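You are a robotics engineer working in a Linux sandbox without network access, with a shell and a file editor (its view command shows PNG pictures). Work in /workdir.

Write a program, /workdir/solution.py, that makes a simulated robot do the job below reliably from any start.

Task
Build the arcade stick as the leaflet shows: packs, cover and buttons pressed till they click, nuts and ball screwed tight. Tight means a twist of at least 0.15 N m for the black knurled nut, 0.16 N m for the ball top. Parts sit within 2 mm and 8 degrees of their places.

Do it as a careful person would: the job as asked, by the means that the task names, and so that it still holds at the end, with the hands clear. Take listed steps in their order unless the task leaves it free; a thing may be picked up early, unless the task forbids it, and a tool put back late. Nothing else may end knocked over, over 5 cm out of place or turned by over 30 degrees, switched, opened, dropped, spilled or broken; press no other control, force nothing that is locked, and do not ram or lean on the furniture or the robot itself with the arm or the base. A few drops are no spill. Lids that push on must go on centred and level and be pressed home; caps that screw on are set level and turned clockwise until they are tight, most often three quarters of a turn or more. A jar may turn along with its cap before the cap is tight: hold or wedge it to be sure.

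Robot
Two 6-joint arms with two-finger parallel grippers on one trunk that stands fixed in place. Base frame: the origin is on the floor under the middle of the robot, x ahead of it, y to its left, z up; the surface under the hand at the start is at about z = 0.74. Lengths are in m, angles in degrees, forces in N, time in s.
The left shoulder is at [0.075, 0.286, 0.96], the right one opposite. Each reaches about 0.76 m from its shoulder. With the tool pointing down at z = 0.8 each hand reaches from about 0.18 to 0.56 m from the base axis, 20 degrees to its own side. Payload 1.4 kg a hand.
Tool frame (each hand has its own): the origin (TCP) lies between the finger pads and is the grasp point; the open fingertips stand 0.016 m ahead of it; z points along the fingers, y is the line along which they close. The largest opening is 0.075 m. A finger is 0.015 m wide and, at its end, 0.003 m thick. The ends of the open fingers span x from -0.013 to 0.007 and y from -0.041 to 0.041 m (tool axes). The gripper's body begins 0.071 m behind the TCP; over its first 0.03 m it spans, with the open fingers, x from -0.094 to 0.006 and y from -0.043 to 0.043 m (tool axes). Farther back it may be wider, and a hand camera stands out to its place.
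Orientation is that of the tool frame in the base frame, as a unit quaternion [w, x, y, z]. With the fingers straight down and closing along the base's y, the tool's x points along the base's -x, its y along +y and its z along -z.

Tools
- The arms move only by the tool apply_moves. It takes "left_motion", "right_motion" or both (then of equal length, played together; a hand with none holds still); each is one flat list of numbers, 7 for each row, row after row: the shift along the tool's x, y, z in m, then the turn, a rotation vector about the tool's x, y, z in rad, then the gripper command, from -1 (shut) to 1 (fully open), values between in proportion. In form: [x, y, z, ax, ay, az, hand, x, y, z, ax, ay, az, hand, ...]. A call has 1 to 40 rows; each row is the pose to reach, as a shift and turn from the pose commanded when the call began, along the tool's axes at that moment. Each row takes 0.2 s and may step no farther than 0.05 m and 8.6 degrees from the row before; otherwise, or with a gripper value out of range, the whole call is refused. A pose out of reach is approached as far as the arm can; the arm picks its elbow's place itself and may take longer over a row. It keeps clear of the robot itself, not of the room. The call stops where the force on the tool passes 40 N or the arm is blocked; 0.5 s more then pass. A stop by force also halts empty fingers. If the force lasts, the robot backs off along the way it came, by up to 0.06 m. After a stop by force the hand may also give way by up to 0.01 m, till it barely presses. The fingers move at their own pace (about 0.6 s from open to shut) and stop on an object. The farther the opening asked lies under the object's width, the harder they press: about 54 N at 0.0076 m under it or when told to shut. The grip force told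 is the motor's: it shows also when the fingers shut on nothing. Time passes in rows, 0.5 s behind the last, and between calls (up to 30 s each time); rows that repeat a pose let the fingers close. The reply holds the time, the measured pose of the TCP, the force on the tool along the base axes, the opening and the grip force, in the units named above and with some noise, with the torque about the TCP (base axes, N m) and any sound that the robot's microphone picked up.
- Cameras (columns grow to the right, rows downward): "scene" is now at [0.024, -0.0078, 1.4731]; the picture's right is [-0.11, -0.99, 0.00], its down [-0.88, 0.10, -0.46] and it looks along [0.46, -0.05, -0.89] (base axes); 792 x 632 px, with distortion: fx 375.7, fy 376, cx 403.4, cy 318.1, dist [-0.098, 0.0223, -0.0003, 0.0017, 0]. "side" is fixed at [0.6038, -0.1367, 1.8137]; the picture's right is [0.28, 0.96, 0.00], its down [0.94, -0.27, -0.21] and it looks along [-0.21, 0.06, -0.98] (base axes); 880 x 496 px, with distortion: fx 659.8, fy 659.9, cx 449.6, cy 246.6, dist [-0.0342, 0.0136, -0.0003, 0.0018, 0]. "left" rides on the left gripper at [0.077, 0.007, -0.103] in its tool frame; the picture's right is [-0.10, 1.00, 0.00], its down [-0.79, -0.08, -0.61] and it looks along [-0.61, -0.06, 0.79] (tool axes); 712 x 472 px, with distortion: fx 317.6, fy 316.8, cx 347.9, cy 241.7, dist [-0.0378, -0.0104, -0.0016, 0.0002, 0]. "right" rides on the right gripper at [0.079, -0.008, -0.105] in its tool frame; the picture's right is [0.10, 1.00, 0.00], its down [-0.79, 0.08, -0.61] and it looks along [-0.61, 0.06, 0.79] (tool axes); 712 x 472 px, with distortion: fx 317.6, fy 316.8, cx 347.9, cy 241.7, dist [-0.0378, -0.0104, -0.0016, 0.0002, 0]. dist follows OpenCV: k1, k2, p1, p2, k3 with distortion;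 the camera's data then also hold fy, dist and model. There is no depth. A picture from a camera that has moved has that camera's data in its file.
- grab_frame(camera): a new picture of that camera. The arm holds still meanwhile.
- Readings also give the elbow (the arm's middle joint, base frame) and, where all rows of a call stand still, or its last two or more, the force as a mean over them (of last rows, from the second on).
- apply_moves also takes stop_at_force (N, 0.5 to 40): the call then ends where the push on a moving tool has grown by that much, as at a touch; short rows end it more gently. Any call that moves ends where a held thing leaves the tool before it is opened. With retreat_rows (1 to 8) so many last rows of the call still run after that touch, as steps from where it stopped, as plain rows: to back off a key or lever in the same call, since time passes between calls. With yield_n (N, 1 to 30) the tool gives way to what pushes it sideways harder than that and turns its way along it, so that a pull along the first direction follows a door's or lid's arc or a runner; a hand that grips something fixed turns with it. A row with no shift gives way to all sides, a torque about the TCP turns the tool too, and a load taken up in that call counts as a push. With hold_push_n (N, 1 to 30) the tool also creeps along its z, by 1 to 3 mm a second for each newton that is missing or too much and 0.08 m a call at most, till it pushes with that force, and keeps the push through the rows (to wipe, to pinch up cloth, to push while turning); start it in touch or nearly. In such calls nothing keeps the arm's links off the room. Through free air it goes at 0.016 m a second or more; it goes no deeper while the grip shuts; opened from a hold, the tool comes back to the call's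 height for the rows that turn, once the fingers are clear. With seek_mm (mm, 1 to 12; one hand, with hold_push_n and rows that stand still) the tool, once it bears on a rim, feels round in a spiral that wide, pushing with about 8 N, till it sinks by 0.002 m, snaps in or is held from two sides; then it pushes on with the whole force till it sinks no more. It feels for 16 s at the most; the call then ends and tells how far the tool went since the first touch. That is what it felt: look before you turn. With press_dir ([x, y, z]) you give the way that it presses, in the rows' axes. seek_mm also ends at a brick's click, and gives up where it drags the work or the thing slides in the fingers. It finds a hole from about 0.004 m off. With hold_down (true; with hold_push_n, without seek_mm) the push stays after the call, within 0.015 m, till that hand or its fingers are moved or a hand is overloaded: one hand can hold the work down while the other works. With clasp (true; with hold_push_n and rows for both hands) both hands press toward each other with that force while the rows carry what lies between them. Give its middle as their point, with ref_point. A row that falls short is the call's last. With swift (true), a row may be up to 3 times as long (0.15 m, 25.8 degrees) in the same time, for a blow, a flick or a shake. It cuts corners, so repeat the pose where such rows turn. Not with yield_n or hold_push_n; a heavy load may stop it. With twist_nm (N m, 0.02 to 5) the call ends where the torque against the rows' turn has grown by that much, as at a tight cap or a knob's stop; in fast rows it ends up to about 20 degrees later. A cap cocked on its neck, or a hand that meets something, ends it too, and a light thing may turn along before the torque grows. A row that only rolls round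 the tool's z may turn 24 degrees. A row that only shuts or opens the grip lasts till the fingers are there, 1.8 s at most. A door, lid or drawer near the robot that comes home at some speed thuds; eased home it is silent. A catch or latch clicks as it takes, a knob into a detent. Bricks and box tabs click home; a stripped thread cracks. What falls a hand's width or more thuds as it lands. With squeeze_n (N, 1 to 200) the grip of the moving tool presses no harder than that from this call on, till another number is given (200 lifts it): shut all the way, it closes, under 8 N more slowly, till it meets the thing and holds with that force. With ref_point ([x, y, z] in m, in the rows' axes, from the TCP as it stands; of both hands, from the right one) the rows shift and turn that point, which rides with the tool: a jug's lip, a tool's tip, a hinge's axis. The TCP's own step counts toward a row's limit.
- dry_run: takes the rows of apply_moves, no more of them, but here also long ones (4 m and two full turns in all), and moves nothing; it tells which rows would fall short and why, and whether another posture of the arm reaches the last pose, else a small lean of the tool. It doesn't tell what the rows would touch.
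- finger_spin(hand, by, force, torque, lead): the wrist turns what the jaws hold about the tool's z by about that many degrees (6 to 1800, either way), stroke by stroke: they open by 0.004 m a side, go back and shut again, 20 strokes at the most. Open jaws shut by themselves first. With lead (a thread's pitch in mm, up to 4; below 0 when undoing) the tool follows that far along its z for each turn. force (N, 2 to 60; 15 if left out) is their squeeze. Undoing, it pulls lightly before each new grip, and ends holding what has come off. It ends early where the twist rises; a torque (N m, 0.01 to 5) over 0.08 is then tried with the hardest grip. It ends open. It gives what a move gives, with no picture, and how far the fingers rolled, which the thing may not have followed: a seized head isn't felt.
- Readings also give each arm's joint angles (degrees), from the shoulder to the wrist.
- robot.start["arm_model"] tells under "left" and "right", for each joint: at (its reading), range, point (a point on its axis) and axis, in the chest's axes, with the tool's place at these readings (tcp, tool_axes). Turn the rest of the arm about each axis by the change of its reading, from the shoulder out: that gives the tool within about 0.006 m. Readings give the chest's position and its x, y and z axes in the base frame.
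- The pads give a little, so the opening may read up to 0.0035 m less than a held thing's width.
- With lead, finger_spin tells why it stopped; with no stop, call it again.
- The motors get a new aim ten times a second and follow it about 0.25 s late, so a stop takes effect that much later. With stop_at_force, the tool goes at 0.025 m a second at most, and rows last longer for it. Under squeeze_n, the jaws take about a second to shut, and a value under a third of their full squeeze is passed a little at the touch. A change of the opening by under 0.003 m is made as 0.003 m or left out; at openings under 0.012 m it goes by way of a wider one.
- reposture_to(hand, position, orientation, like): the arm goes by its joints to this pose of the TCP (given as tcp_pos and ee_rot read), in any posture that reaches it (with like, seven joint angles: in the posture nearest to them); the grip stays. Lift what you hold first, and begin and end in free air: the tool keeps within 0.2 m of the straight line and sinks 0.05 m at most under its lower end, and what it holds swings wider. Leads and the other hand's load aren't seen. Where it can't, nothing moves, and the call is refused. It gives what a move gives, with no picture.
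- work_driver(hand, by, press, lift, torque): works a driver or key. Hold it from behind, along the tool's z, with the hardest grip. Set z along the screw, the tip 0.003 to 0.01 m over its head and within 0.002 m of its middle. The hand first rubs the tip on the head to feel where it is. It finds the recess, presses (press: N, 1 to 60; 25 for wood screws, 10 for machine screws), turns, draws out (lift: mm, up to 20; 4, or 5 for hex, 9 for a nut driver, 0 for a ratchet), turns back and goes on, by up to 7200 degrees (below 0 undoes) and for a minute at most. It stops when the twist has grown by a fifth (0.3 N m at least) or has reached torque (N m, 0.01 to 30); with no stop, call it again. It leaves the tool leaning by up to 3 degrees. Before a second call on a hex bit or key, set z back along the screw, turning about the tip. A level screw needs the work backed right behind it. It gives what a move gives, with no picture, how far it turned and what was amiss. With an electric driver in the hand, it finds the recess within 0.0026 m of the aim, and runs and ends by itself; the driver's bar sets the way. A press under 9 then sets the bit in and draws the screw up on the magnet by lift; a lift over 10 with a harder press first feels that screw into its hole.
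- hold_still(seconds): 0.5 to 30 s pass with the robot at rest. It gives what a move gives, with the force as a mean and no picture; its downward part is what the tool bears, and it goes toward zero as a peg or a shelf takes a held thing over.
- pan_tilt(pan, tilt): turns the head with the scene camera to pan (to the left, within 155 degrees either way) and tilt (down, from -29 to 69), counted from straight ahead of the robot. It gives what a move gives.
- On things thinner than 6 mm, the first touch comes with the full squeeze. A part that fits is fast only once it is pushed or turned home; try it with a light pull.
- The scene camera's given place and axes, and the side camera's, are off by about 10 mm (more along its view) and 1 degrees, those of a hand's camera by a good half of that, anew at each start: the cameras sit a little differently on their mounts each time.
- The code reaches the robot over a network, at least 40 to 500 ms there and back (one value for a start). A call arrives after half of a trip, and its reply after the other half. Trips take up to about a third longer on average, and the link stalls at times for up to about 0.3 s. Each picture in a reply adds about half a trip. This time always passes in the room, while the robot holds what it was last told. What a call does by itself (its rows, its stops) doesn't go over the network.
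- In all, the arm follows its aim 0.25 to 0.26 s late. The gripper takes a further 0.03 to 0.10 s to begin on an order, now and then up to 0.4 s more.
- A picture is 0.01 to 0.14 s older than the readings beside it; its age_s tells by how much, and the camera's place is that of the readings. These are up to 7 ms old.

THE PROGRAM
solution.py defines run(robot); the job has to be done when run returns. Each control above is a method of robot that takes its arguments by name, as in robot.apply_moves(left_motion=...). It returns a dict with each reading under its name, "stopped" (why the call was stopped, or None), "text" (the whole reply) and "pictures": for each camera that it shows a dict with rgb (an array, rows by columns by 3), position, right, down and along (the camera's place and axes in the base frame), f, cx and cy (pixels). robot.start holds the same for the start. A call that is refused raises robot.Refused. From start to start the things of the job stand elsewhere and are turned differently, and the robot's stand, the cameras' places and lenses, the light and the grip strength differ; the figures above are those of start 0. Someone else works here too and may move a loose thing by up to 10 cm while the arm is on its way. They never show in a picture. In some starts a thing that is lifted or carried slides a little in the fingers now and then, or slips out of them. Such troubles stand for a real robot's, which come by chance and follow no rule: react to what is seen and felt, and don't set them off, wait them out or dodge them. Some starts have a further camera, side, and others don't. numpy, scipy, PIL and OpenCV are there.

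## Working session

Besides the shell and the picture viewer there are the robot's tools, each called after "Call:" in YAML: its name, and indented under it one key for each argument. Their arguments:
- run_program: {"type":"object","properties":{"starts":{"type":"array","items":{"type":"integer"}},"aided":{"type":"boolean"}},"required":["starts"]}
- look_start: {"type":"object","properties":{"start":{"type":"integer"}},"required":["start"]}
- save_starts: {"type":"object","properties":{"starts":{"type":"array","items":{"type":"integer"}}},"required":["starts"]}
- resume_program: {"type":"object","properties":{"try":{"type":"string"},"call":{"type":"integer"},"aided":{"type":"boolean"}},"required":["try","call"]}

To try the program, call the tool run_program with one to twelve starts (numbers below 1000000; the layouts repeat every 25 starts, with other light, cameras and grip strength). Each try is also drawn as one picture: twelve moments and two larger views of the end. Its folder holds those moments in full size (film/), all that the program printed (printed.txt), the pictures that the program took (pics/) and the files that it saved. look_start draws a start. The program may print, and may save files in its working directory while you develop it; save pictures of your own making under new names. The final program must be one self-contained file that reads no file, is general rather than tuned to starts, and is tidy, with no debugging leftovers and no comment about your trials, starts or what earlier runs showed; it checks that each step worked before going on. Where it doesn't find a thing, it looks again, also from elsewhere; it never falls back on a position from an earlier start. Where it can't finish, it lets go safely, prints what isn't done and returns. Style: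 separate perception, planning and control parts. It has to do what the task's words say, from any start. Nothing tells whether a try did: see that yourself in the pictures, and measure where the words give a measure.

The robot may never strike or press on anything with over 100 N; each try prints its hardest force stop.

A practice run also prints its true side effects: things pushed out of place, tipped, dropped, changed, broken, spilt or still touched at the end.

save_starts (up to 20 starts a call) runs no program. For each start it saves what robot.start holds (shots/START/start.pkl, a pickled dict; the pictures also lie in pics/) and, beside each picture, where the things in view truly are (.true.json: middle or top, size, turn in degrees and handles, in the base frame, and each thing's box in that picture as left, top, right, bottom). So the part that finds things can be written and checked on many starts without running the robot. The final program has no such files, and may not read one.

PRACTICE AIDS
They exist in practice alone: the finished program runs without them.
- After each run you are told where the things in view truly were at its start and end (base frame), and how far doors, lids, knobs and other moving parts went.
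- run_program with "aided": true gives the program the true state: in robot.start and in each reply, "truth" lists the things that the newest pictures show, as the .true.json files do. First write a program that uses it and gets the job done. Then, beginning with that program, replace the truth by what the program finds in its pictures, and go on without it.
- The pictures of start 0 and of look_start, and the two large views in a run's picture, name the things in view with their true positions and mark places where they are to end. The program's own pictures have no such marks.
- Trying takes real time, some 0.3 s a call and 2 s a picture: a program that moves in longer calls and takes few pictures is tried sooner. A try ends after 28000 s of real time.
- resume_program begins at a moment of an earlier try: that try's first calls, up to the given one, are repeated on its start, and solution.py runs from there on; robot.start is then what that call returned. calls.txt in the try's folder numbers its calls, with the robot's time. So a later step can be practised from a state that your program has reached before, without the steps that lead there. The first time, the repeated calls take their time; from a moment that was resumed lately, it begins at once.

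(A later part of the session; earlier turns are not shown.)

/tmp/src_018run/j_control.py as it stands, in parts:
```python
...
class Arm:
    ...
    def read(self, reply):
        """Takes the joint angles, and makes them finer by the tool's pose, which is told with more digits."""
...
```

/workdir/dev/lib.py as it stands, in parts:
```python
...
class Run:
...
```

View /workdir/v/a.png

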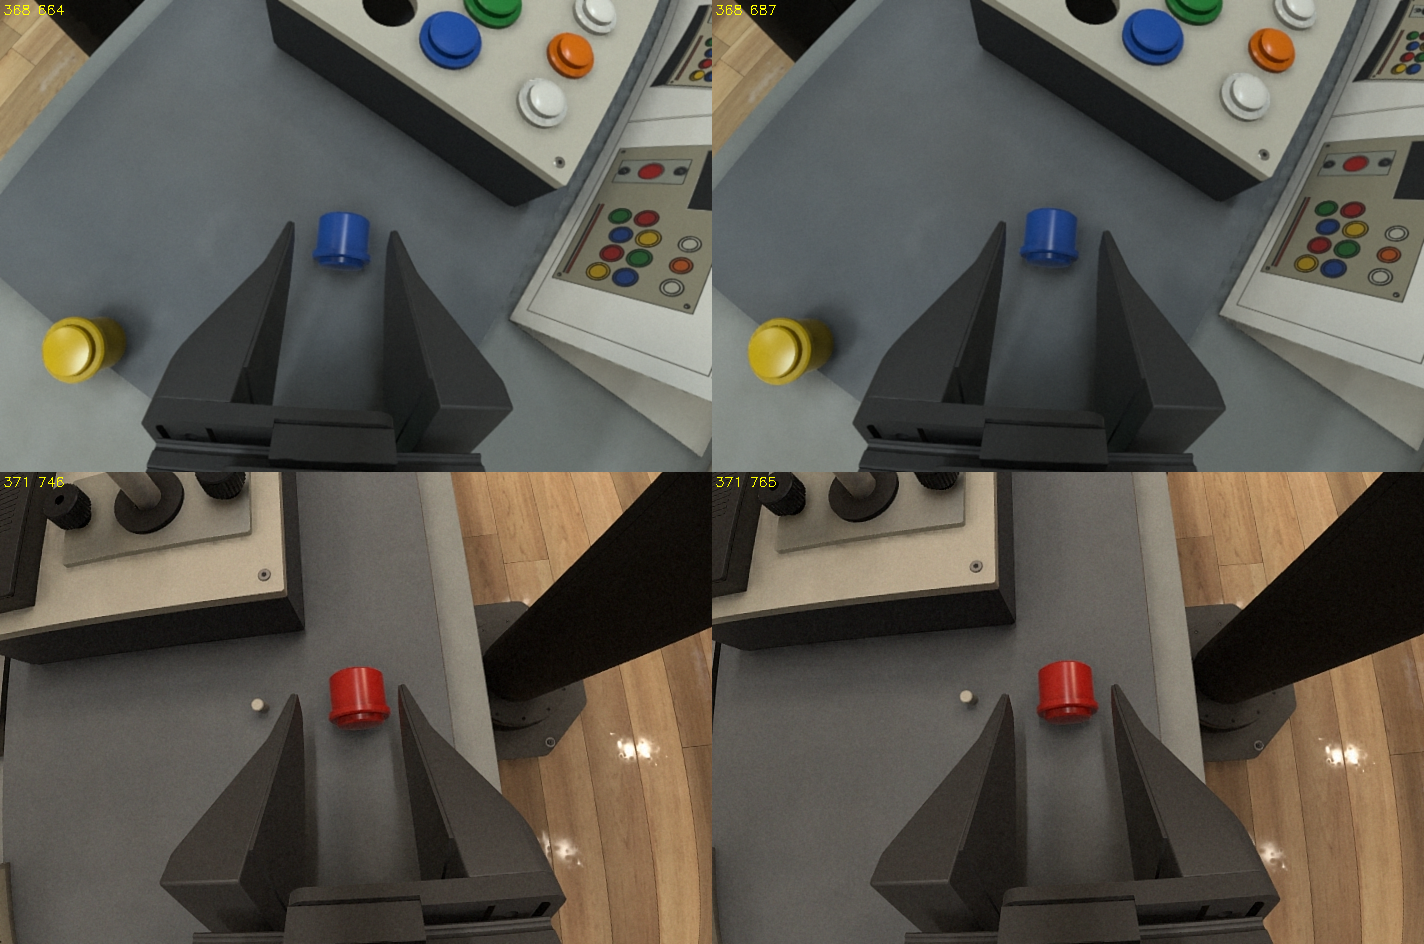

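```bash
cd /workdir; cat > /tmp/a.py <<'E'
exec(open('dev/lib.py').read())
import re
rows=[]
for d in sorted(glob.glob('runs/018_start*')+glob.glob('runs/014_start*')):
    r=Run(d); last=None; kind=''
    for l in r.L:
        if l['tag']=='look': last=l
        if l['tag']=='say' and l['text'].startswith('take'): kind=l['text']
        if l['tag']=='say' and l['text'].startswith('screw'): kind='screw'
        if l['tag']=='say' and l['text'].startswith('at grasp') and kind!='screw':
            v=np.array(re.findall(r'-?\d+\.\d*',l['text']),float); T=last['tool']
            rows.append((d[-3:],l['call'],kind[5:20],T[2,0],T[2,1],T[2,2],v[:3],last['call']))
import collections
for x in rows:
    if abs(x[3])>.55 or abs(x[6][2])>3: print(x[0],x[1],x[2],'xz %.2f yz %.2f zz %.2f'%x[3:6],x[6])
a=np.array([x[6] for x in rows if x[0]>='362' and x[1]==x[7]+1]); print(len(a),a.mean(0),a.std(0),np.percentile(abs(a),[50,90,99],axis=0))
E
python3 /tmp/a.py
```

```text
350 110 bay cover right xz -0.17 yz -0.01 zz -0.99 [0.28 1.7  4.38]
350 211 knurled nut rig xz 0.01 yz -0.02 zz -1.00 [ 4.08 -4.06 -3.87]
350 212 knurled nut rig xz 0.01 yz -0.02 zz -1.00 [ 4.99 -3.95 -3.96]
350 260 knurled nut lef xz 0.62 yz 0.01 zz -0.78 [ 1.54 -1.3  10.81]
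350 261 knurled nut lef xz 0.62 yz 0.01 zz -0.78 [ 1.53 -1.3  11.09]
350 262 knurled nut lef xz 0.62 yz 0.01 zz -0.78 [ 1.31 -1.3  10.91]
350 275 knurled nut lef xz 0.59 yz -0.22 zz -0.78 [0.39 0.03 3.49]
350 276 knurled nut lef xz 0.59 yz -0.22 zz -0.78 [0.29 0.23 3.38]
350 277 knurled nut lef xz 0.59 yz -0.22 zz -0.78 [0.06 0.95 3.79]
350 471 ball top left c xz -0.61 yz -0.13 zz -0.79 [0.38 0.57 0.19]
350 515 ball top left c xz 0.67 yz -0.03 zz -0.74 [0.22 0.31 1.23]
350 1503 green button ri xz -0.72 yz -0.06 zz -0.69 [ 1.63 -2.12  0.24]
350 1504 green button ri xz -0.72 yz -0.06 zz -0.69 [ 0.72 -1.35  0.34]
351 39 battery pack le xz -0.62 yz 0.01 zz -0.78 [-0.75 -1.08 -0.87]
351 384 white button ri xz 0.23 yz 0.01 zz -0.97 [ 0.2  -0.76 -3.7 ]
351 385 white button ri xz 0.23 yz 0.01 zz -0.97 [ 0.68 -0.35 -3.18]
351 420 orange button r xz 0.13 yz 0.01 zz -0.99 [ 1.75 -1.03 -5.22]
351 421 orange button r xz 0.13 yz 0.01 zz -0.99 [ 0.98 -2.84 -3.56]
351 422 orange button r xz 0.13 yz 0.01 zz -0.99 [ 1.2  -2.76 -4.51]
351 435 orange button l xz 0.00 yz -0.01 zz -1.00 [ 1.85 -1.41  3.55]
351 510 white button ri xz 0.10 yz -0.01 zz -0.99 [ 1.12 -2.15 -3.53]
351 511 white button ri xz 0.10 yz -0.01 zz -0.99 [ 1.51 -1.54 -3.72]
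351 512 white button ri xz 0.10 yz -0.01 zz -0.99 [ 1.11 -1.02 -4.03]
351 573 yellow button r xz 0.11 yz -0.07 zz -0.99 [-0.55  0.77 -3.45]
351 574 yellow button r xz 0.11 yz -0.07 zz -0.99 [-1.91 -0.44 -4.21]
351 628 blue button rig xz -0.00 yz 0.00 zz -1.00 [ 1.64 -2.86 -4.43]
351 629 blue button rig xz -0.00 yz 0.00 zz -1.00 [ 1.23 -1.74 -4.05]
351 630 blue button rig xz -0.00 yz 0.00 zz -1.00 [ 0.16 -2.26 -3.96]
351 687 blue button rig xz -0.24 yz 0.06 zz -0.97 [ 2.43 -0.61 -3.38]
351 734 yellow button r xz -0.13 yz 0.00 zz -0.99 [ 1.61 -0.36 -3.21]
352 624 white button ri xz -0.61 yz -0.03 zz -0.79 [5.57 1.04 1.32]
352 625 white button ri xz -0.61 yz -0.03 zz -0.79 [ 3.27  0.46 -0.73]
352 626 white button ri xz -0.61 yz -0.03 zz -0.79 [ 2.6   0.65 -1.32]
352 677 white button le xz -0.38 yz -0.05 zz -0.92 [-0.87  1.21 -3.43]
352 1055 white button ri xz -0.50 yz -0.02 zz -0.87 [ 1.41  0.41 -3.16]
352 1070 white button ri xz -0.49 yz -0.01 zz -0.87 [ 2.06  0.07 -4.21]
352 1178 green button ri xz -0.43 yz 0.03 zz -0.90 [ 2.68  1.71 -4.17]
352 1224 green button ri xz -0.63 yz -0.00 zz -0.78 [ 2.74  0.58 -2.41]
352 1225 green button ri xz -0.63 yz -0.00 zz -0.78 [ 2.85  0.59 -2.91]
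352 1226 green button ri xz -0.63 yz -0.00 zz -0.78 [ 3.35  0.39 -2.21]
352 1240 green button ri xz -0.72 yz 0.01 zz -0.69 [ 3.08  1.07 -2.38]
352 1241 green button ri xz -0.72 yz 0.01 zz -0.69 [ 2.92  0.98 -2.62]
352 1242 green button ri xz -0.72 yz 0.01 zz -0.69 [ 2.    1.55 -2.79]
352 1256 green button ri xz -0.72 yz -0.06 zz -0.69 [ 2.9   1.98 -2.11]
352 1257 green button ri xz -0.72 yz -0.06 zz -0.69 [ 1.43  0.51 -2.79]
352 1258 green button ri xz -0.72 yz -0.06 zz -0.69 [ 2.57  2.29 -1.19]
352 1272 green button ri xz -0.74 yz 0.02 zz -0.68 [ 2.47  3.18 -2.24]
352 1273 green button ri xz -0.74 yz 0.02 zz -0.68 [ 3.59  1.93 -1.96]
352 1274 green button ri xz -0.74 yz 0.02 zz -0.68 [ 3.18  2.4  -1.77]
353 62 encoder left co xz -0.65 yz -0.00 zz -0.76 [ 2.14 -0.63  3.3 ]
353 63 encoder left co xz -0.65 yz -0.00 zz -0.76 [-0.16 -0.47  0.45]
353 703 blue button rig xz 0.01 yz -0.01 zz -1.00 [4.39 0.02 4.56]
353 746 yellow button r xz -0.46 yz -0.25 zz -0.85 [3.26 1.59 4.68]
353 747 yellow button r xz -0.46 yz -0.25 zz -0.85 [2.35 1.48 3.36]
353 763 yellow button r xz 0.73 yz 0.04 zz -0.68 [-0.01  1.78  8.53]
353 764 yellow button r xz 0.73 yz 0.04 zz -0.68 [1.26 3.75 7.39]
353 765 yellow button r xz 0.73 yz 0.04 zz -0.68 [0.86 2.56 7.6 ]
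353 779 yellow button l xz -0.74 yz -0.27 zz -0.61 [-1.69  0.62  1.03]
353 794 yellow button r xz 0.39 yz 0.25 zz -0.89 [-0.14 -0.15  4.4 ]
353 795 yellow button r xz 0.39 yz 0.25 zz -0.89 [-0.93  0.64  4.6 ]
353 796 yellow button r xz 0.39 yz 0.25 zz -0.89 [ 0.04 -0.14  3.76]
354 73 encoder left co xz -0.57 yz 0.01 zz -0.82 [0.92 1.26 0.27]
354 136 lever unit left xz 0.01 yz 0.01 zz -1.00 [ 6.52 -0.39  3.14]
354 210 knurled nut lef xz 0.01 yz 0.02 zz -1.00 [7.01 0.18 3.72]
354 318 knurled nut lef xz 0.05 yz -0.03 zz -1.00 [ 5.82 -0.7   6.68]
354 332 knurled nut rig xz 0.70 yz -0.01 zz -0.71 [0.25 1.79 0.28]
354 434 shaft sleeve ri xz -0.76 yz -0.03 zz -0.65 [ 3.68 -1.15 -1.09]
354 435 shaft sleeve ri xz -0.76 yz -0.03 zz -0.65 [ 3.68 -1.25 -0.98]
354 436 shaft sleeve ri xz -0.76 yz -0.03 zz -0.65 [ 3.48 -1.46 -0.98]
354 674 white button ri xz 0.25 yz 0.01 zz -0.97 [ 2.88 -1.03 -4.04]
354 675 white button ri xz 0.25 yz 0.01 zz -0.97 [ 0.71 -0.1  -4.91]
354 676 white button ri xz 0.25 yz 0.01 zz -0.97 [ 0.92 -0.31 -5.3 ]
354 688 white button ri xz 0.24 yz -0.01 zz -0.97 [-0.94  0.56 -4.23]
354 689 white button ri xz 0.24 yz -0.01 zz -0.97 [-0.64 -0.84 -4.12]
354 690 white button ri xz 0.24 yz -0.01 zz -0.97 [-0.15  0.74 -4.42]
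354 706 white button ri xz 0.25 yz -0.01 zz -0.97 [-2.01 -0.1  -4.36]
354 707 white button ri xz 0.25 yz -0.01 zz -0.97 [-0.83 -0.12 -4.26]
354 708 white button ri xz 0.25 yz -0.01 zz -0.97 [-0.33 -0.82 -3.96]
354 724 white button ri xz 0.24 yz -0.01 zz -0.97 [-0.79  0.87 -3.55]
354 725 white button ri xz 0.24 yz -0.01 zz -0.97 [-0.76 -0.61 -4.96]
354 726 white button ri xz 0.24 yz -0.01 zz -0.97 [-0.27 -0.64 -3.73]
354 742 white button ri xz 0.24 yz -0.01 zz -0.97 [-1.52 -1.05 -3.83]
354 743 white button ri xz 0.24 yz -0.01 zz -0.97 [-0.33  0.3  -4.85]
354 744 white button ri xz 0.24 yz -0.01 zz -0.97 [-1.61  0.12 -4.05]
354 762 white button ri xz 0.24 yz -0.01 zz -0.97 [-1.15 -0.27 -3.72]
354 763 white button ri xz 0.24 yz -0.01 zz -0.97 [-0.26 -0.16 -3.13]
354 780 white button ri xz 0.24 yz -0.01 zz -0.97 [-0.13  1.02 -3.6 ]
354 781 white button ri xz 0.24 yz -0.01 zz -0.97 [-0.72 -0.47 -4.  ]
354 782 white button ri xz 0.24 yz -0.01 zz -0.97 [-1.13 -0.95 -3.58]
354 798 white button ri xz 0.24 yz -0.01 zz -0.97 [-0.73  0.29 -3.64]
354 799 white button ri xz 0.24 yz -0.01 zz -0.97 [-0.63 -1.4  -4.52]
354 800 white button ri xz 0.24 yz -0.01 zz -0.97 [ 1.86  0.55 -3.43]
354 816 white button ri xz 0.24 yz -0.01 zz -0.97 [-0.53  1.04 -3.37]
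354 817 white button ri xz 0.24 yz -0.01 zz -0.97 [-1.04 -0.35 -3.65]
354 830 white button ri xz 0.24 yz -0.01 zz -0.97 [-0.5  -0.51 -3.81]
354 831 white button ri xz 0.24 yz -0.01 zz -0.97 [-0.32 -1.51 -4.  ]
354 832 white button ri xz 0.24 yz -0.01 zz -0.97 [ 0.9   0.17 -3.52]
354 852 white button ri xz 0.25 yz 0.02 zz -0.97 [-0.4  -0.91 -3.71]
354 853 white button ri xz 0.25 yz 0.02 zz -0.97 [-0.2  -0.4  -3.62]
354 854 white button ri xz 0.25 yz 0.02 zz -0.97 [-0.39 -0.62 -4.61]
354 867 white button ri xz 0.24 yz -0.01 zz -0.97 [ 0.68 -0.09 -3.74]
354 868 white button ri xz 0.24 yz -0.01 zz -0.97 [-0.72 -0.28 -3.55]
354 884 white button ri xz 0.24 yz -0.01 zz -0.97 [-1.1   0.46 -4.1 ]
354 885 white button ri xz 0.24 yz -0.01 zz -0.97 [-0.82  0.47 -3.11]
354 886 white button ri xz 0.24 yz -0.01 zz -0.97 [-0.63 -1.25 -3.98]
354 902 white button ri xz 0.25 yz -0.01 zz -0.97 [ 0.24  1.28 -4.21]
354 903 white button ri xz 0.25 yz -0.01 zz -0.97 [-0.26 -1.18 -4.08]
354 904 white button ri xz 0.25 yz -0.01 zz -0.97 [-0.26 -0.08 -3.19]
354 924 white button ri xz 0.25 yz 0.01 zz -0.97 [-0.33 -0.78 -4.6 ]
354 940 orange button r xz 0.13 yz -0.00 zz -0.99 [ 1.3  -0.16 -4.45]
354 941 orange button r xz 0.13 yz -0.00 zz -0.99 [ 0.41 -0.76 -4.25]
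354 942 orange button r xz 0.13 yz -0.00 zz -0.99 [ 0.7  -1.34 -4.34]
354 954 orange button r xz 0.12 yz 0.01 zz -0.99 [ 0.49  0.95 -4.35]
354 955 orange button r xz 0.12 yz 0.01 zz -0.99 [ 2.03 -1.68 -5.43]
354 956 orange button r xz 0.12 yz 0.01 zz -0.99 [ 1.06 -0.37 -5.34]
354 968 orange button r xz 0.11 yz 0.00 zz -0.99 [ 0.38  1.3  -5.17]
354 969 orange button r xz 0.11 yz 0.00 zz -0.99 [ 0.36 -0.82 -5.65]
354 970 orange button r xz 0.11 yz 0.00 zz -0.99 [ 0.66  0.08 -5.66]
354 1027 orange button r xz 0.11 yz -0.00 zz -0.99 [ 0.68  0.25 -4.47]
354 1028 orange button r xz 0.11 yz -0.00 zz -0.99 [ 0.8   0.06 -4.89]
354 1029 orange button r xz 0.11 yz -0.00 zz -0.99 [ 1.08 -0.55 -5.48]
354 1085 orange button r xz 0.12 yz 0.00 zz -0.99 [-0.06  0.77 -4.32]
354 1086 orange button r xz 0.12 yz 0.00 zz -0.99 [ 1.92  0.45 -4.92]
354 1087 orange button r xz 0.12 yz 0.00 zz -0.99 [ 2.12  0.05 -4.63]
354 1186 white button ri xz 0.11 yz -0.01 zz -0.99 [ 1.87  0.49 -3.81]
354 1187 white button ri xz 0.11 yz -0.01 zz -0.99 [ 0.59  0.59 -6.5 ]
354 1188 white button ri xz 0.11 yz -0.01 zz -0.99 [ 1.7   1.08 -5.9 ]
354 1202 white button ri xz 0.12 yz 0.02 zz -0.99 [-1.21  1.44 -3.89]
354 1203 white button ri xz 0.12 yz 0.02 zz -0.99 [ 1.27  2.1  -3.8 ]
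354 1204 white button ri xz 0.12 yz 0.02 zz -0.99 [-0.6  -0.16 -4.09]
354 1216 white button ri xz 0.11 yz -0.00 zz -0.99 [-1.09  0.26 -4.21]
354 1217 white button ri xz 0.11 yz -0.00 zz -0.99 [-0.    0.04 -3.8 ]
354 1218 white button ri xz 0.11 yz -0.00 zz -0.99 [-0.28 -0.05 -4.09]
354 1238 white button ri xz 0.12 yz -0.02 zz -0.99 [ 0.79 -0.23 -3.64]
354 1239 white button ri xz 0.12 yz -0.02 zz -0.99 [ 1.   -0.79 -4.43]
354 1240 white button ri xz 0.12 yz -0.02 zz -0.99 [ 0.79 -0.2  -3.84]
354 1256 white button ri xz 0.12 yz -0.01 zz -0.99 [-0.25 -1.58 -5.02]
354 1257 white button ri xz 0.12 yz -0.01 zz -0.99 [ 0.54  0.32 -3.83]
354 1258 white button ri xz 0.12 yz -0.01 zz -0.99 [-0.15 -1.19 -3.82]
354 1272 white button ri xz 0.11 yz 0.00 zz -0.99 [-0.54 -0.1  -5.63]
354 1273 white button ri xz 0.11 yz 0.00 zz -0.99 [-0.14  0.7  -3.83]
354 1274 white button ri xz 0.11 yz 0.00 zz -0.99 [-0.24 -0.4  -4.13]
354 1290 white button ri xz 0.11 yz 0.00 zz -0.99 [-0.45  0.66 -4.23]
354 1291 white button ri xz 0.11 yz 0.00 zz -0.99 [ 0.75  0.15 -3.94]
354 1292 white button ri xz 0.11 yz 0.00 zz -0.99 [-0.45 -0.33 -3.61]
354 1308 white button ri xz 0.11 yz 0.00 zz -0.99 [ 0.01 -0.85 -3.69]
354 1309 white button ri xz 0.11 yz 0.00 zz -0.99 [-0.08  0.23 -3.79]
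354 1310 white button ri xz 0.11 yz 0.00 zz -0.99 [ 0.23 -1.04 -4.19]
354 1328 white button ri xz 0.12 yz 0.02 zz -0.99 [ 0.6   0.83 -3.18]
354 1329 white button ri xz 0.12 yz 0.02 zz -0.99 [-0.39  0.15 -3.69]
354 1330 white button ri xz 0.12 yz 0.02 zz -0.99 [ 0.72  0.53 -3.58]
354 1346 white button ri xz 0.11 yz -0.01 zz -0.99 [-0.48  0.71 -5.34]
354 1347 white button ri xz 0.11 yz -0.01 zz -0.99 [-0.28  0.5  -4.15]
354 1348 white button ri xz 0.11 yz -0.01 zz -0.99 [-0.79 -0.49 -3.93]
354 1364 white button ri xz 0.11 yz -0.01 zz -0.99 [-0.91  0.71 -3.82]
354 1365 white button ri xz 0.11 yz -0.01 zz -0.99 [-0.42 -0.48 -4.12]
354 1366 white button ri xz 0.11 yz -0.01 zz -0.99 [-0.41 -0.01 -4.81]
354 1386 white button ri xz 0.12 yz -0.02 zz -0.99 [ 0.29 -0.97 -3.67]
354 1387 white button ri xz 0.12 yz -0.02 zz -0.99 [-0.41 -0.75 -4.47]
354 1388 white button ri xz 0.12 yz -0.02 zz -0.99 [ 0.67 -0.18 -3.46]
354 1402 white button ri xz 0.11 yz -0.01 zz -0.99 [-0.79 -1.14 -4.99]
354 1403 white button ri xz 0.11 yz -0.01 zz -0.99 [-1.28 -0.64 -5.1 ]
354 1404 white button ri xz 0.11 yz -0.01 zz -0.99 [-0.8   0.35 -4.2 ]
354 1422 white button ri xz 0.12 yz -0.02 zz -0.99 [ 1.06 -0.63 -3.08]
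354 1423 white button ri xz 0.12 yz -0.02 zz -0.99 [ 0.35 -0.91 -4.07]
354 1424 white button ri xz 0.12 yz -0.02 zz -0.99 [ 0.45 -0.71 -4.46]
354 1438 white button ri xz 0.11 yz -0.00 zz -0.99 [-0.91  0.38 -4.07]
354 1439 white button ri xz 0.11 yz -0.00 zz -0.99 [-0.8  -0.14 -4.25]
354 1440 white button ri xz 0.11 yz -0.00 zz -0.99 [-0.92 -0.05 -4.36]
354 1460 white button ri xz 0.11 yz -0.00 zz -0.99 [-0.34  0.51 -4.38]
354 1461 white button ri xz 0.11 yz -0.00 zz -0.99 [-0.43  0.11 -3.66]
354 1462 white button ri xz 0.11 yz -0.00 zz -0.99 [-0.44 -1.16 -3.96]
354 1490 red button righ xz -0.01 yz -0.01 zz -1.00 [-0.18 -0.13 -4.44]
354 1491 red button righ xz -0.01 yz -0.01 zz -1.00 [-0.08 -0.62 -3.57]
354 1492 red button righ xz -0.01 yz -0.01 zz -1.00 [ 0.83  0.27 -4.87]
354 1506 red button righ xz -0.00 yz -0.01 zz -1.00 [-0.62 -1.28 -3.97]
354 1522 red button righ xz -0.01 yz -0.02 zz -1.00 [-0.74  0.34 -3.72]
354 1558 red button righ xz -0.02 yz 0.01 zz -1.00 [-0.99  0.73 -4.36]
354 1559 red button righ xz -0.02 yz 0.01 zz -1.00 [-0.1   0.04 -4.25]
354 1560 red button righ xz -0.02 yz 0.01 zz -1.00 [-0.28 -1.49 -4.42]
354 1574 red button righ xz -0.01 yz -0.01 zz -1.00 [ 0.16 -0.06 -4.73]
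354 1575 red button righ xz -0.01 yz -0.01 zz -1.00 [ 1.25  0.74 -5.  ]
354 1576 red button righ xz -0.01 yz -0.01 zz -1.00 [ 0.85 -0.86 -4.2 ]
354 1590 red button righ xz -0.02 yz -0.01 zz -1.00 [-1.68 -0.05 -4.9 ]
354 1591 red button righ xz -0.02 yz -0.01 zz -1.00 [-0.99 -0.54 -3.29]
354 1592 red button righ xz -0.02 yz -0.01 zz -1.00 [-0.77 -1.07 -4.87]
354 1609 red button righ xz 0.01 yz -0.01 zz -1.00 [-1.63 -0.38 -4.1 ]
354 1610 red button righ xz 0.01 yz -0.01 zz -1.00 [-1.24 -1.08 -4.49]
354 1638 red button righ xz 0.05 yz 0.00 zz -1.00 [ 1.79  0.82 -5.88]
354 1639 red button righ xz 0.05 yz 0.00 zz -1.00 [ 1.01  0.02 -5.38]
354 1640 red button righ xz 0.05 yz 0.00 zz -1.00 [ 0.32  0.63 -5.28]
354 1652 red button righ xz -0.01 yz 0.01 zz -1.00 [-0.05  0.14 -4.29]
354 1653 red button righ xz -0.01 yz 0.01 zz -1.00 [-2.02 -0.32 -5.1 ]
354 1654 red button righ xz -0.01 yz 0.01 zz -1.00 [-0.95 -0.35 -3.78]
354 1702 yellow button r xz -0.00 yz -0.01 zz -1.00 [ 1.21  0.95 -4.64]
354 1703 yellow button r xz -0.00 yz -0.01 zz -1.00 [ 0.12  0.45 -6.03]
354 1704 yellow button r xz -0.00 yz -0.01 zz -1.00 [ 1.9  -0.07 -4.35]
354 1718 yellow button r xz -0.00 yz 0.03 zz -1.00 [ 1.27  0.27 -4.58]
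354 1719 yellow button r xz -0.00 yz 0.03 zz -1.00 [ 0.46 -0.23 -5.46]
354 1720 yellow button r xz -0.00 yz 0.03 zz -1.00 [ 0.56 -0.43 -4.57]
354 1732 yellow button r xz -0.02 yz 0.01 zz -1.00 [ 0.16 -1.   -4.99]
354 1733 yellow button r xz -0.02 yz 0.01 zz -1.00 [ 0.25 -0.88 -5.18]
354 1734 yellow button r xz -0.02 yz 0.01 zz -1.00 [-0.35 -0.98 -5.87]
354 1748 yellow button r xz 0.01 yz -0.03 zz -1.00 [ 2.23 -0.25 -4.22]
354 1749 yellow button r xz 0.01 yz -0.03 zz -1.00 [ 1.22 -0.46 -4.16]
354 1750 yellow button r xz 0.01 yz -0.03 zz -1.00 [ 0.84  0.56 -4.34]
354 1764 yellow button r xz -0.01 yz -0.00 zz -1.00 [ 1.29  0.9  -4.83]
354 1765 yellow button r xz -0.01 yz -0.00 zz -1.00 [ 1.49 -0.59 -5.16]
354 1766 yellow button r xz -0.01 yz -0.00 zz -1.00 [ 1.98 -1.   -4.96]
354 1780 yellow button r xz -0.01 yz -0.00 zz -1.00 [-0.55  0.91 -4.87]
354 1781 yellow button r xz -0.01 yz -0.00 zz -1.00 [ 0.14 -0.22 -4.57]
354 1782 yellow button r xz -0.01 yz -0.00 zz -1.00 [ 0.33  0.19 -5.06]
354 1794 yellow button r xz 0.01 yz 0.01 zz -1.00 [ 0.83  0.67 -5.83]
354 1795 yellow button r xz 0.01 yz 0.01 zz -1.00 [ 0.83 -1.02 -5.34]
< truncated lines 215-774 >
...green button ri xz -0.15 yz 0.00 zz -0.99 [ 2.37 -3.55 -5.25]
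361 1054 green button ri xz -0.15 yz 0.01 zz -0.99 [ 4.11 -4.51 -4.79]
361 1055 green button ri xz -0.15 yz 0.01 zz -0.99 [ 6.05 -2.35 -4.38]
361 1056 green button ri xz -0.15 yz 0.01 zz -0.99 [ 4.15 -2.62 -4.31]
361 1068 green button ri xz -0.10 yz 0.01 zz -1.00 [ 3.57 -3.36 -5.32]
361 1069 green button ri xz -0.10 yz 0.01 zz -1.00 [ 3.67 -3.17 -5.42]
361 1070 green button ri xz -0.10 yz 0.01 zz -1.00 [ 3.7  -3.66 -6.53]
361 1082 green button ri xz -0.10 yz 0.01 zz -1.00 [ 2.53 -2.58 -4.81]
361 1083 green button ri xz -0.10 yz 0.01 zz -1.00 [ 4.34 -2.87 -6.01]
361 1084 green button ri xz -0.10 yz 0.01 zz -1.00 [ 3.72 -3.87 -5.01]
361 1102 green button ri xz -0.12 yz 0.01 zz -0.99 [ 4.25 -2.11 -5.36]
361 1103 green button ri xz -0.12 yz 0.01 zz -0.99 [ 4.56 -2.81 -4.37]
361 1104 green button ri xz -0.12 yz 0.01 zz -0.99 [ 2.8  -3.51 -5.37]
361 1116 green button ri xz -0.10 yz 0.01 zz -0.99 [ 2.75 -3.27 -6.41]
361 1117 green button ri xz -0.10 yz 0.01 zz -0.99 [ 3.66 -4.08 -5.3 ]
361 1118 green button ri xz -0.10 yz 0.01 zz -0.99 [ 2.66 -4.17 -6.  ]
361 1130 green button ri xz -0.14 yz -0.01 zz -0.99 [ 3.8  -3.49 -5.45]
361 1131 green button ri xz -0.14 yz -0.01 zz -0.99 [ 2.77 -3.29 -4.05]
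361 1132 green button ri xz -0.14 yz -0.01 zz -0.99 [ 4.28 -3.18 -5.65]
361 1144 green button ri xz -0.14 yz -0.02 zz -0.99 [ 4.27 -2.55 -5.35]
361 1145 green button ri xz -0.14 yz -0.02 zz -0.99 [ 2.49 -4.13 -4.98]
361 1146 green button ri xz -0.14 yz -0.02 zz -0.99 [ 3.18 -4.32 -5.26]
361 1158 green button ri xz -0.14 yz 0.00 zz -0.99 [ 5.57 -3.66 -5.51]
361 1159 green button ri xz -0.14 yz 0.00 zz -0.99 [ 4.04 -2.98 -5.03]
361 1160 green button ri xz -0.14 yz 0.00 zz -0.99 [ 3.74 -3.66 -4.23]
361 1176 green button ri xz -0.13 yz -0.02 zz -0.99 [ 2.62 -1.85 -5.28]
361 1177 green button ri xz -0.13 yz -0.02 zz -0.99 [ 3.03 -2.27 -4.87]
361 1178 green button ri xz -0.13 yz -0.02 zz -0.99 [ 2.93 -3.88 -4.85]
361 1190 green button ri xz -0.13 yz 0.01 zz -0.99 [ 4.1  -4.33 -5.68]
361 1191 green button ri xz -0.13 yz 0.01 zz -0.99 [ 3.94 -2.85 -4.36]
361 1192 green button ri xz -0.13 yz 0.01 zz -0.99 [ 4.38 -3.54 -5.59]
361 1204 green button ri xz -0.10 yz 0.01 zz -0.99 [ 3.24 -3.26 -6.82]
361 1205 green button ri xz -0.10 yz 0.01 zz -0.99 [ 3.7  -2.97 -4.71]
361 1206 green button ri xz -0.10 yz 0.01 zz -0.99 [ 4.   -2.48 -5.2 ]
361 1218 green button ri xz -0.15 yz 0.00 zz -0.99 [ 4.4  -3.75 -5.35]
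361 1219 green button ri xz -0.15 yz 0.00 zz -0.99 [ 3.17 -2.47 -4.15]
361 1220 green button ri xz -0.15 yz 0.00 zz -0.99 [ 3.08 -2.97 -5.56]
361 1232 green button ri xz -0.15 yz 0.01 zz -0.99 [ 3.41 -4.32 -5.61]
361 1233 green button ri xz -0.15 yz 0.01 zz -0.99 [ 3.57 -2.89 -4.79]
361 1234 green button ri xz -0.15 yz 0.01 zz -0.99 [ 2.59 -4.2  -5.12]
361 1250 blue button rig xz -0.01 yz -0.01 zz -1.00 [ 4.26 -3.58 -4.68]
361 1251 blue button rig xz -0.01 yz -0.01 zz -1.00 [ 2.48 -3.56 -4.78]
361 1252 blue button rig xz -0.01 yz -0.01 zz -1.00 [ 4.16 -2.99 -4.67]
361 1264 blue button rig xz -0.03 yz -0.00 zz -1.00 [ 1.8  -2.96 -5.02]
361 1265 blue button rig xz -0.03 yz -0.00 zz -1.00 [ 2.72 -3.88 -5.61]
361 1266 blue button rig xz -0.03 yz -0.00 zz -1.00 [ 3.35 -2.17 -3.7 ]
361 1280 blue button rig xz -0.00 yz -0.02 zz -1.00 [ 2.86 -2.57 -4.94]
361 1281 blue button rig xz -0.00 yz -0.02 zz -1.00 [ 3.87 -3.59 -4.82]
361 1282 blue button rig xz -0.00 yz -0.02 zz -1.00 [ 3.67 -3.69 -3.93]
361 1294 blue button rig xz -0.01 yz 0.01 zz -1.00 [ 3.64 -4.8  -4.78]
361 1295 blue button rig xz -0.01 yz 0.01 zz -1.00 [ 2.92 -4.09 -5.27]
361 1296 blue button rig xz -0.01 yz 0.01 zz -1.00 [ 2.77 -2.   -4.19]
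361 1308 blue button rig xz 0.02 yz -0.00 zz -1.00 [ 3.28 -1.04 -3.93]
361 1309 blue button rig xz 0.02 yz -0.00 zz -1.00 [ 2.99 -1.73 -5.16]
361 1310 blue button rig xz 0.02 yz -0.00 zz -1.00 [ 3.15 -0.45 -3.64]
361 1324 blue button rig xz -0.05 yz 0.01 zz -1.00 [ 4.61 -5.01 -5.6 ]
361 1325 blue button rig xz -0.05 yz 0.01 zz -1.00 [ 3.38 -3.26 -4.21]
361 1326 blue button rig xz -0.05 yz 0.01 zz -1.00 [ 2.78 -3.55 -4.  ]
361 1340 blue button rig xz 0.01 yz 0.03 zz -1.00 [ 2.78 -2.79 -5.42]
361 1341 blue button rig xz 0.01 yz 0.03 zz -1.00 [ 3.39 -2.79 -6.33]
361 1342 blue button rig xz 0.01 yz 0.03 zz -1.00 [ 3.97 -1.39 -4.92]
361 1358 blue button rig xz 0.02 yz 0.01 zz -1.00 [ 2.7  -3.7  -3.61]
361 1370 blue button rig xz 0.04 yz -0.01 zz -1.00 [ 3.95 -2.29 -4.81]
361 1371 blue button rig xz 0.04 yz -0.01 zz -1.00 [ 3.15 -2.5  -5.44]
361 1372 blue button rig xz 0.04 yz -0.01 zz -1.00 [ 3.04 -2.78 -4.53]
361 1416 blue button rig xz 0.01 yz -0.02 zz -1.00 [ 3.99 -3.35 -4.76]
361 1417 blue button rig xz 0.01 yz -0.02 zz -1.00 [ 4.87 -2.85 -4.05]
361 1418 blue button rig xz 0.01 yz -0.02 zz -1.00 [ 3.71 -3.76 -4.39]
361 1430 blue button rig xz 0.03 yz 0.01 zz -1.00 [ 4.2  -3.98 -3.52]
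361 1431 blue button rig xz 0.03 yz 0.01 zz -1.00 [ 3.21 -3.27 -4.71]
361 1432 blue button rig xz 0.03 yz 0.01 zz -1.00 [ 4.41 -3.28 -4.12]
361 1444 blue button rig xz 0.02 yz 0.01 zz -1.00 [ 3.06 -4.17 -5.61]
361 1445 blue button rig xz 0.02 yz 0.01 zz -1.00 [ 3.33 -3.17 -4.72]
361 1446 blue button rig xz 0.02 yz 0.01 zz -1.00 [ 3.4  -2.69 -4.1 ]
361 1458 blue button rig xz -0.02 yz -0.00 zz -1.00 [ 1.93 -2.41 -5.23]
361 1459 blue button rig xz -0.02 yz -0.00 zz -1.00 [ 3.1  -2.4  -3.89]
361 1460 blue button rig xz -0.02 yz -0.00 zz -1.00 [ 3.01 -2.6  -4.02]
361 1474 blue button rig xz 0.04 yz -0.01 zz -1.00 [ 2.59 -2.63 -3.29]
361 1475 blue button rig xz 0.04 yz -0.01 zz -1.00 [ 3.42 -3.35 -4.3 ]
361 1476 blue button rig xz 0.04 yz -0.01 zz -1.00 [ 3.62 -2.72 -4.2 ]
361 1488 blue button rig xz -0.05 yz 0.00 zz -1.00 [ 2.69 -5.58 -3.07]
361 1489 blue button rig xz -0.05 yz 0.00 zz -1.00 [ 2.3  -4.21 -3.17]
361 1490 blue button rig xz -0.05 yz 0.00 zz -1.00 [ 2.38 -3.91 -3.46]
361 1502 blue button rig xz -0.01 yz -0.00 zz -1.00 [ 4.67 -3.95 -4.1 ]
361 1503 blue button rig xz -0.01 yz -0.00 zz -1.00 [ 4.47 -2.95 -4.7 ]
361 1504 blue button rig xz -0.01 yz -0.00 zz -1.00 [ 3.46 -3.76 -3.7 ]
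361 1516 blue button rig xz -0.03 yz -0.01 zz -1.00 [ 3.4  -3.09 -4.27]
361 1517 blue button rig xz -0.03 yz -0.01 zz -1.00 [ 4.2  -2.99 -3.75]
361 1518 blue button rig xz -0.03 yz -0.01 zz -1.00 [ 3.92 -3.28 -3.96]
361 1530 blue button rig xz -0.02 yz 0.01 zz -1.00 [ 4.39 -3.85 -4.3 ]
361 1531 blue button rig xz -0.02 yz 0.01 zz -1.00 [ 3.89 -3.74 -4.31]
361 1532 blue button rig xz -0.02 yz 0.01 zz -1.00 [ 3.69 -2.96 -3.7 ]
361 1575 blue button lef xz -0.11 yz -0.03 zz -0.99 [-0.98  1.7  -3.2 ]
361 1596 red button righ xz -0.00 yz 0.01 zz -1.00 [ 4.81 -3.39 -3.25]
361 1598 red button righ xz -0.00 yz 0.01 zz -1.00 [ 4.52 -3.11 -3.86]
361 1610 red button righ xz -0.02 yz 0.00 zz -1.00 [ 4.39 -3.53 -5.43]
361 1611 red button righ xz -0.02 yz 0.00 zz -1.00 [ 4.43 -2.14 -3.7 ]
361 1612 red button righ xz -0.02 yz 0.00 zz -1.00 [ 2.88 -4.52 -4.24]
361 1628 red button righ xz 0.01 yz 0.03 zz -1.00 [ 3.08 -3.48 -3.94]
361 1629 red button righ xz 0.01 yz 0.03 zz -1.00 [ 3.69 -3.58 -4.5 ]
361 1630 red button righ xz 0.01 yz 0.03 zz -1.00 [ 3.39 -3.56 -5.11]
361 1644 red button righ xz -0.02 yz -0.01 zz -1.00 [ 3.03 -4.32 -5.4 ]
361 1645 red button righ xz -0.02 yz -0.01 zz -1.00 [ 3.11 -2.73 -4.98]
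361 1646 red button righ xz -0.02 yz -0.01 zz -1.00 [ 4.2  -2.96 -3.75]
361 1658 red button righ xz 0.04 yz -0.01 zz -1.00 [ 3.29 -1.84 -3.78]
361 1659 red button righ xz 0.04 yz -0.01 zz -1.00 [ 3.32 -3.13 -4.  ]
361 1660 red button righ xz 0.04 yz -0.01 zz -1.00 [ 4.11 -2.13 -4.17]
361 1674 red button righ xz 0.01 yz -0.01 zz -1.00 [ 2.2  -2.3  -5.53]
361 1675 red button righ xz 0.01 yz -0.01 zz -1.00 [ 2.8  -3.31 -4.39]
361 1676 red button righ xz 0.01 yz -0.01 zz -1.00 [ 3.77 -2.52 -3.87]
361 1688 red button righ xz 0.01 yz -0.01 zz -1.00 [ 2.21 -3.6  -4.36]
361 1689 red button righ xz 0.01 yz -0.01 zz -1.00 [ 2.62 -3.39 -4.48]
361 1690 red button righ xz 0.01 yz -0.01 zz -1.00 [ 2.7  -3.4  -4.15]
361 1704 red button righ xz 0.01 yz 0.02 zz -1.00 [ 2.1  -3.77 -4.67]
361 1705 red button righ xz 0.01 yz 0.02 zz -1.00 [ 3.98 -2.79 -4.25]
361 1706 red button righ xz 0.01 yz 0.02 zz -1.00 [ 3.8  -3.68 -4.75]
361 1720 red button righ xz -0.00 yz -0.01 zz -1.00 [ 2.95 -3.6  -4.21]
361 1721 red button righ xz -0.00 yz -0.01 zz -1.00 [ 3.05 -4.28 -3.6 ]
361 1722 red button righ xz -0.00 yz -0.01 zz -1.00 [ 4.24 -2.91 -4.17]
361 1738 red button righ xz -0.01 yz 0.01 zz -1.00 [ 1.7  -4.68 -3.15]
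361 1739 red button righ xz -0.01 yz 0.01 zz -1.00 [ 1.4  -5.16 -3.25]
361 1740 red button righ xz -0.01 yz 0.01 zz -1.00 [ 1.7  -4.88 -3.25]
361 1776 red button righ xz 0.02 yz 0.02 zz -1.00 [ 3.61 -0.4  -3.91]
361 1777 red button righ xz 0.02 yz 0.02 zz -1.00 [ 2.86 -2.49 -5.32]
361 1778 red button righ xz 0.02 yz 0.02 zz -1.00 [ 2.87 -4.88 -4.84]
361 1792 red button righ xz -0.02 yz -0.00 zz -1.00 [ 2.38 -1.93 -4.24]
361 1793 red button righ xz -0.02 yz -0.00 zz -1.00 [ 2.3  -3.33 -5.83]
361 1794 red button righ xz -0.02 yz -0.00 zz -1.00 [ 1.79 -3.63 -4.44]
361 1806 red button righ xz 0.01 yz -0.02 zz -1.00 [ 2.43 -3.3  -4.14]
361 1807 red button righ xz 0.01 yz -0.02 zz -1.00 [ 3.34 -3.4  -4.55]
361 1808 red button righ xz 0.01 yz -0.02 zz -1.00 [ 2.66 -4.31 -5.19]
361 1820 red button righ xz -0.04 yz 0.01 zz -1.00 [ 4.88 -3.2  -4.43]
361 1821 red button righ xz -0.04 yz 0.01 zz -1.00 [ 3.   -4.2  -4.75]
361 1846 red button righ xz -0.02 yz -0.00 zz -1.00 [ 2.01 -4.23 -4.57]
361 1847 red button righ xz -0.02 yz -0.00 zz -1.00 [ 3.09 -3.64 -5.05]
361 1848 red button righ xz -0.02 yz -0.00 zz -1.00 [ 3.11 -3.94 -5.15]
361 1860 red button righ xz 0.01 yz -0.02 zz -1.00 [ 2.48 -1.78 -5.14]
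361 1861 red button righ xz 0.01 yz -0.02 zz -1.00 [ 2.38 -3.29 -4.74]
361 1862 red button righ xz 0.01 yz -0.02 zz -1.00 [ 3.48 -2.78 -4.23]
361 1880 red button righ xz 0.02 yz -0.00 zz -1.00 [ 2.09 -1.52 -4.32]
361 1881 red button righ xz 0.02 yz -0.00 zz -1.00 [ 2.72 -3.31 -4.06]
361 1882 red button righ xz 0.02 yz -0.00 zz -1.00 [ 3.64 -3.33 -4.72]
361 1896 red button righ xz -0.05 yz 0.01 zz -1.00 [ 0.96 -4.75 -3.52]
361 1914 red button righ xz -0.01 yz -0.00 zz -1.00 [ 1.73 -3.7  -3.46]
361 1915 red button righ xz -0.01 yz -0.00 zz -1.00 [ 2.64 -3.91 -3.95]
361 1916 red button righ xz -0.01 yz -0.00 zz -1.00 [ 2.45 -3.8  -4.34]
362 304 shaft sleeve le xz 0.66 yz -0.00 zz -0.75 [0.07 0.85 1.7 ]
362 306 shaft sleeve le xz 0.66 yz -0.00 zz -0.75 [1.63 0.08 1.68]
362 308 shaft sleeve le xz 0.66 yz -0.00 zz -0.75 [2.23 0.65 1.6 ]
362 637 blue button rig xz 0.64 yz -0.00 zz -0.77 [ 2.42 -2.03  0.33]
362 639 blue button rig xz 0.64 yz -0.00 zz -0.77 [ 1.66 -1.02 -0.11]
362 691 yellow button r xz -0.58 yz -0.00 zz -0.81 [ 0.53 -2.37  0.81]
362 709 yellow button r xz 0.60 yz 0.25 zz -0.76 [ 0.35 -1.04  3.03]
362 711 yellow button r xz 0.60 yz 0.25 zz -0.76 [-0.97  0.21  2.48]
362 713 yellow button r xz 0.60 yz 0.25 zz -0.76 [ 0.17 -0.4   2.85]
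363 342 ball top left c xz -0.60 yz -0.00 zz -0.80 [-0.46  1.41  0.07]
363 467 orange button r xz -0.72 yz -0.02 zz -0.69 [ 0.13 -0.03  0.03]
364 63 battery pack le xz -0.61 yz -0.00 zz -0.79 [-0.27 -1.54  1.  ]
364 84 encoder left co xz -0.72 yz 0.01 zz -0.69 [-0.28 -0.59  0.63]
364 130 lever unit left xz -0.41 yz -0.02 zz -0.91 [ 1.3  -1.38  3.42]
364 894 blue button rig xz -0.59 yz -0.00 zz -0.81 [-1.36 -0.84 -3.73]
364 896 blue button rig xz -0.59 yz -0.00 zz -0.81 [ 1.96 -0.07  3.85]
364 898 blue button rig xz -0.59 yz -0.00 zz -0.81 [-1.03  0.41  0.62]
365 323 ball top left c xz -0.66 yz 0.01 zz -0.75 [0.16 0.33 0.07]
365 351 ball top left c xz 0.71 yz -0.01 zz -0.71 [1.38 0.19 2.07]
365 353 ball top left c xz 0.71 yz -0.01 zz -0.71 [ 0.37  0.48 -1.33]
366 644 yellow button r xz -0.01 yz -0.01 zz -1.00 [1.29 0.36 3.79]
367 584 blue button rig xz 0.72 yz 0.00 zz -0.69 [ 0.63 -1.08  1.99]
367 586 blue button rig xz 0.72 yz 0.00 zz -0.69 [-0.24 -0.88  1.48]
368 302 shaft sleeve le xz 0.65 yz 0.00 zz -0.76 [-0.76  0.26  0.6 ]
368 542 yellow button l xz -0.74 yz 0.01 zz -0.68 [ 0.53 -0.27  0.61]
368 645 blue button rig xz -0.11 yz 0.02 zz -0.99 [-1.4   0.54 -3.33]
368 665 blue button rig xz 0.72 yz 0.00 zz -0.70 [1.01 0.72 6.42]
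368 667 blue button rig xz 0.72 yz 0.00 zz -0.70 [1.7  0.82 7.08]
368 669 blue button rig xz 0.72 yz 0.00 zz -0.70 [1.51 0.43 6.47]
368 688 blue button rig xz 0.73 yz 0.00 zz -0.68 [1.42 1.38 9.08]
368 708 blue button rig xz 0.73 yz 0.00 zz -0.69 [2.21 0.93 7.93]
368 726 blue button rig xz 0.74 yz 0.00 zz -0.68 [ 2.33  1.83 10.21]
368 744 blue button rig xz 0.73 yz -0.00 zz -0.69 [2.26 1.54 8.1 ]
369 38 battery pack le xz -0.71 yz 0.01 zz -0.70 [0.44 0.49 1.06]
369 519 yellow button r xz -0.01 yz 0.02 zz -1.00 [-1.72 -0.71 -3.29]
369 642 red button righ xz 0.71 yz 0.02 zz -0.70 [ 0.62 -1.8   7.63]
369 644 red button righ xz 0.71 yz 0.02 zz -0.70 [ 1.02 -0.64  8.23]
369 658 red button righ xz 0.63 yz 0.01 zz -0.78 [ 1.96 -1.55  0.57]
369 681 yellow button r xz 0.01 yz 0.02 zz -1.00 [ 2.31 -1.02  4.07]
370 462 white button ri xz -0.46 yz -0.01 zz -0.89 [-0.75 -1.36 -6.01]
370 482 white button ri xz -0.62 yz 0.01 zz -0.79 [0.19 1.26 0.42]
371 40 battery pack le xz -0.54 yz -0.16 zz -0.83 [-1.72  0.71 -3.28]
371 348 shaft sleeve le xz -0.67 yz -0.02 zz -0.74 [ 0.38 -0.85  0.98]
371 702 red button righ xz -0.58 yz 0.25 zz -0.78 [ 1.46 -0.24  2.11]
371 704 red button righ xz -0.58 yz 0.25 zz -0.78 [0.67 1.36 1.67]
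371 706 red button righ xz -0.58 yz 0.25 zz -0.78 [ 3.21 -0.41  5.45]
371 721 red button righ xz -0.57 yz 0.26 zz -0.78 [ 0.65 -1.29  1.64]
371 723 red button righ xz -0.57 yz 0.26 zz -0.78 [ 1.56 -0.36  2.36]
371 725 red button righ xz -0.57 yz 0.26 zz -0.78 [1.25 0.43 1.54]
371 747 red button left xz 0.72 yz -0.02 zz -0.69 [ 0.65 -0.65  8.68]
371 766 red button left xz 0.72 yz -0.01 zz -0.69 [ 2.24 -0.55  7.06]
371 768 red button left xz 0.72 yz -0.01 zz -0.69 [ 3.04 -0.36  6.48]
371 770 red button left xz 0.72 yz -0.01 zz -0.69 [2.44 0.95 6.67]
371 787 red button left xz 0.71 yz -0.01 zz -0.70 [ 0.54 -0.58  5.94]
371 789 red button left xz 0.71 yz -0.01 zz -0.70 [ 1.35 -0.17  6.05]
371 791 red button left xz 0.71 yz -0.01 zz -0.70 [2.12 0.31 6.44]
371 808 red button left xz 0.72 yz -0.01 zz -0.70 [ 3.29 -0.19  7.05]
371 810 red button left xz 0.72 yz -0.01 zz -0.70 [ 3.32 -0.18  6.56]
371 812 red button left xz 0.72 yz -0.01 zz -0.70 [3.11 0.31 6.75]
371 824 yellow button r xz -0.36 yz 0.22 zz -0.91 [ 1.58 -1.17  3.47]
372 40 battery pack le xz -0.67 yz -0.02 zz -0.74 [-1.49 -0.43 -1.51]
372 42 battery pack le xz -0.67 yz -0.02 zz -0.74 [ 1.48 -0.18  1.05]
373 38 battery pack le xz -0.55 yz -0.01 zz -0.83 [ 0.45 -1.17 -0.38]
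373 251 shaft sleeve le xz -0.66 yz -0.01 zz -0.75 [ 1.36 -0.98  0.64]
373 429 white button ri xz -0.01 yz -0.02 zz -1.00 [-1.71 -2.22 -4.67]
269 [ 0.46 -0.07  0.5 ] [0.97 0.93 1.87] [[0.65 0.65 0.64]
 [1.87 1.5  2.14]
 [2.55 2.26 8.29]]
```

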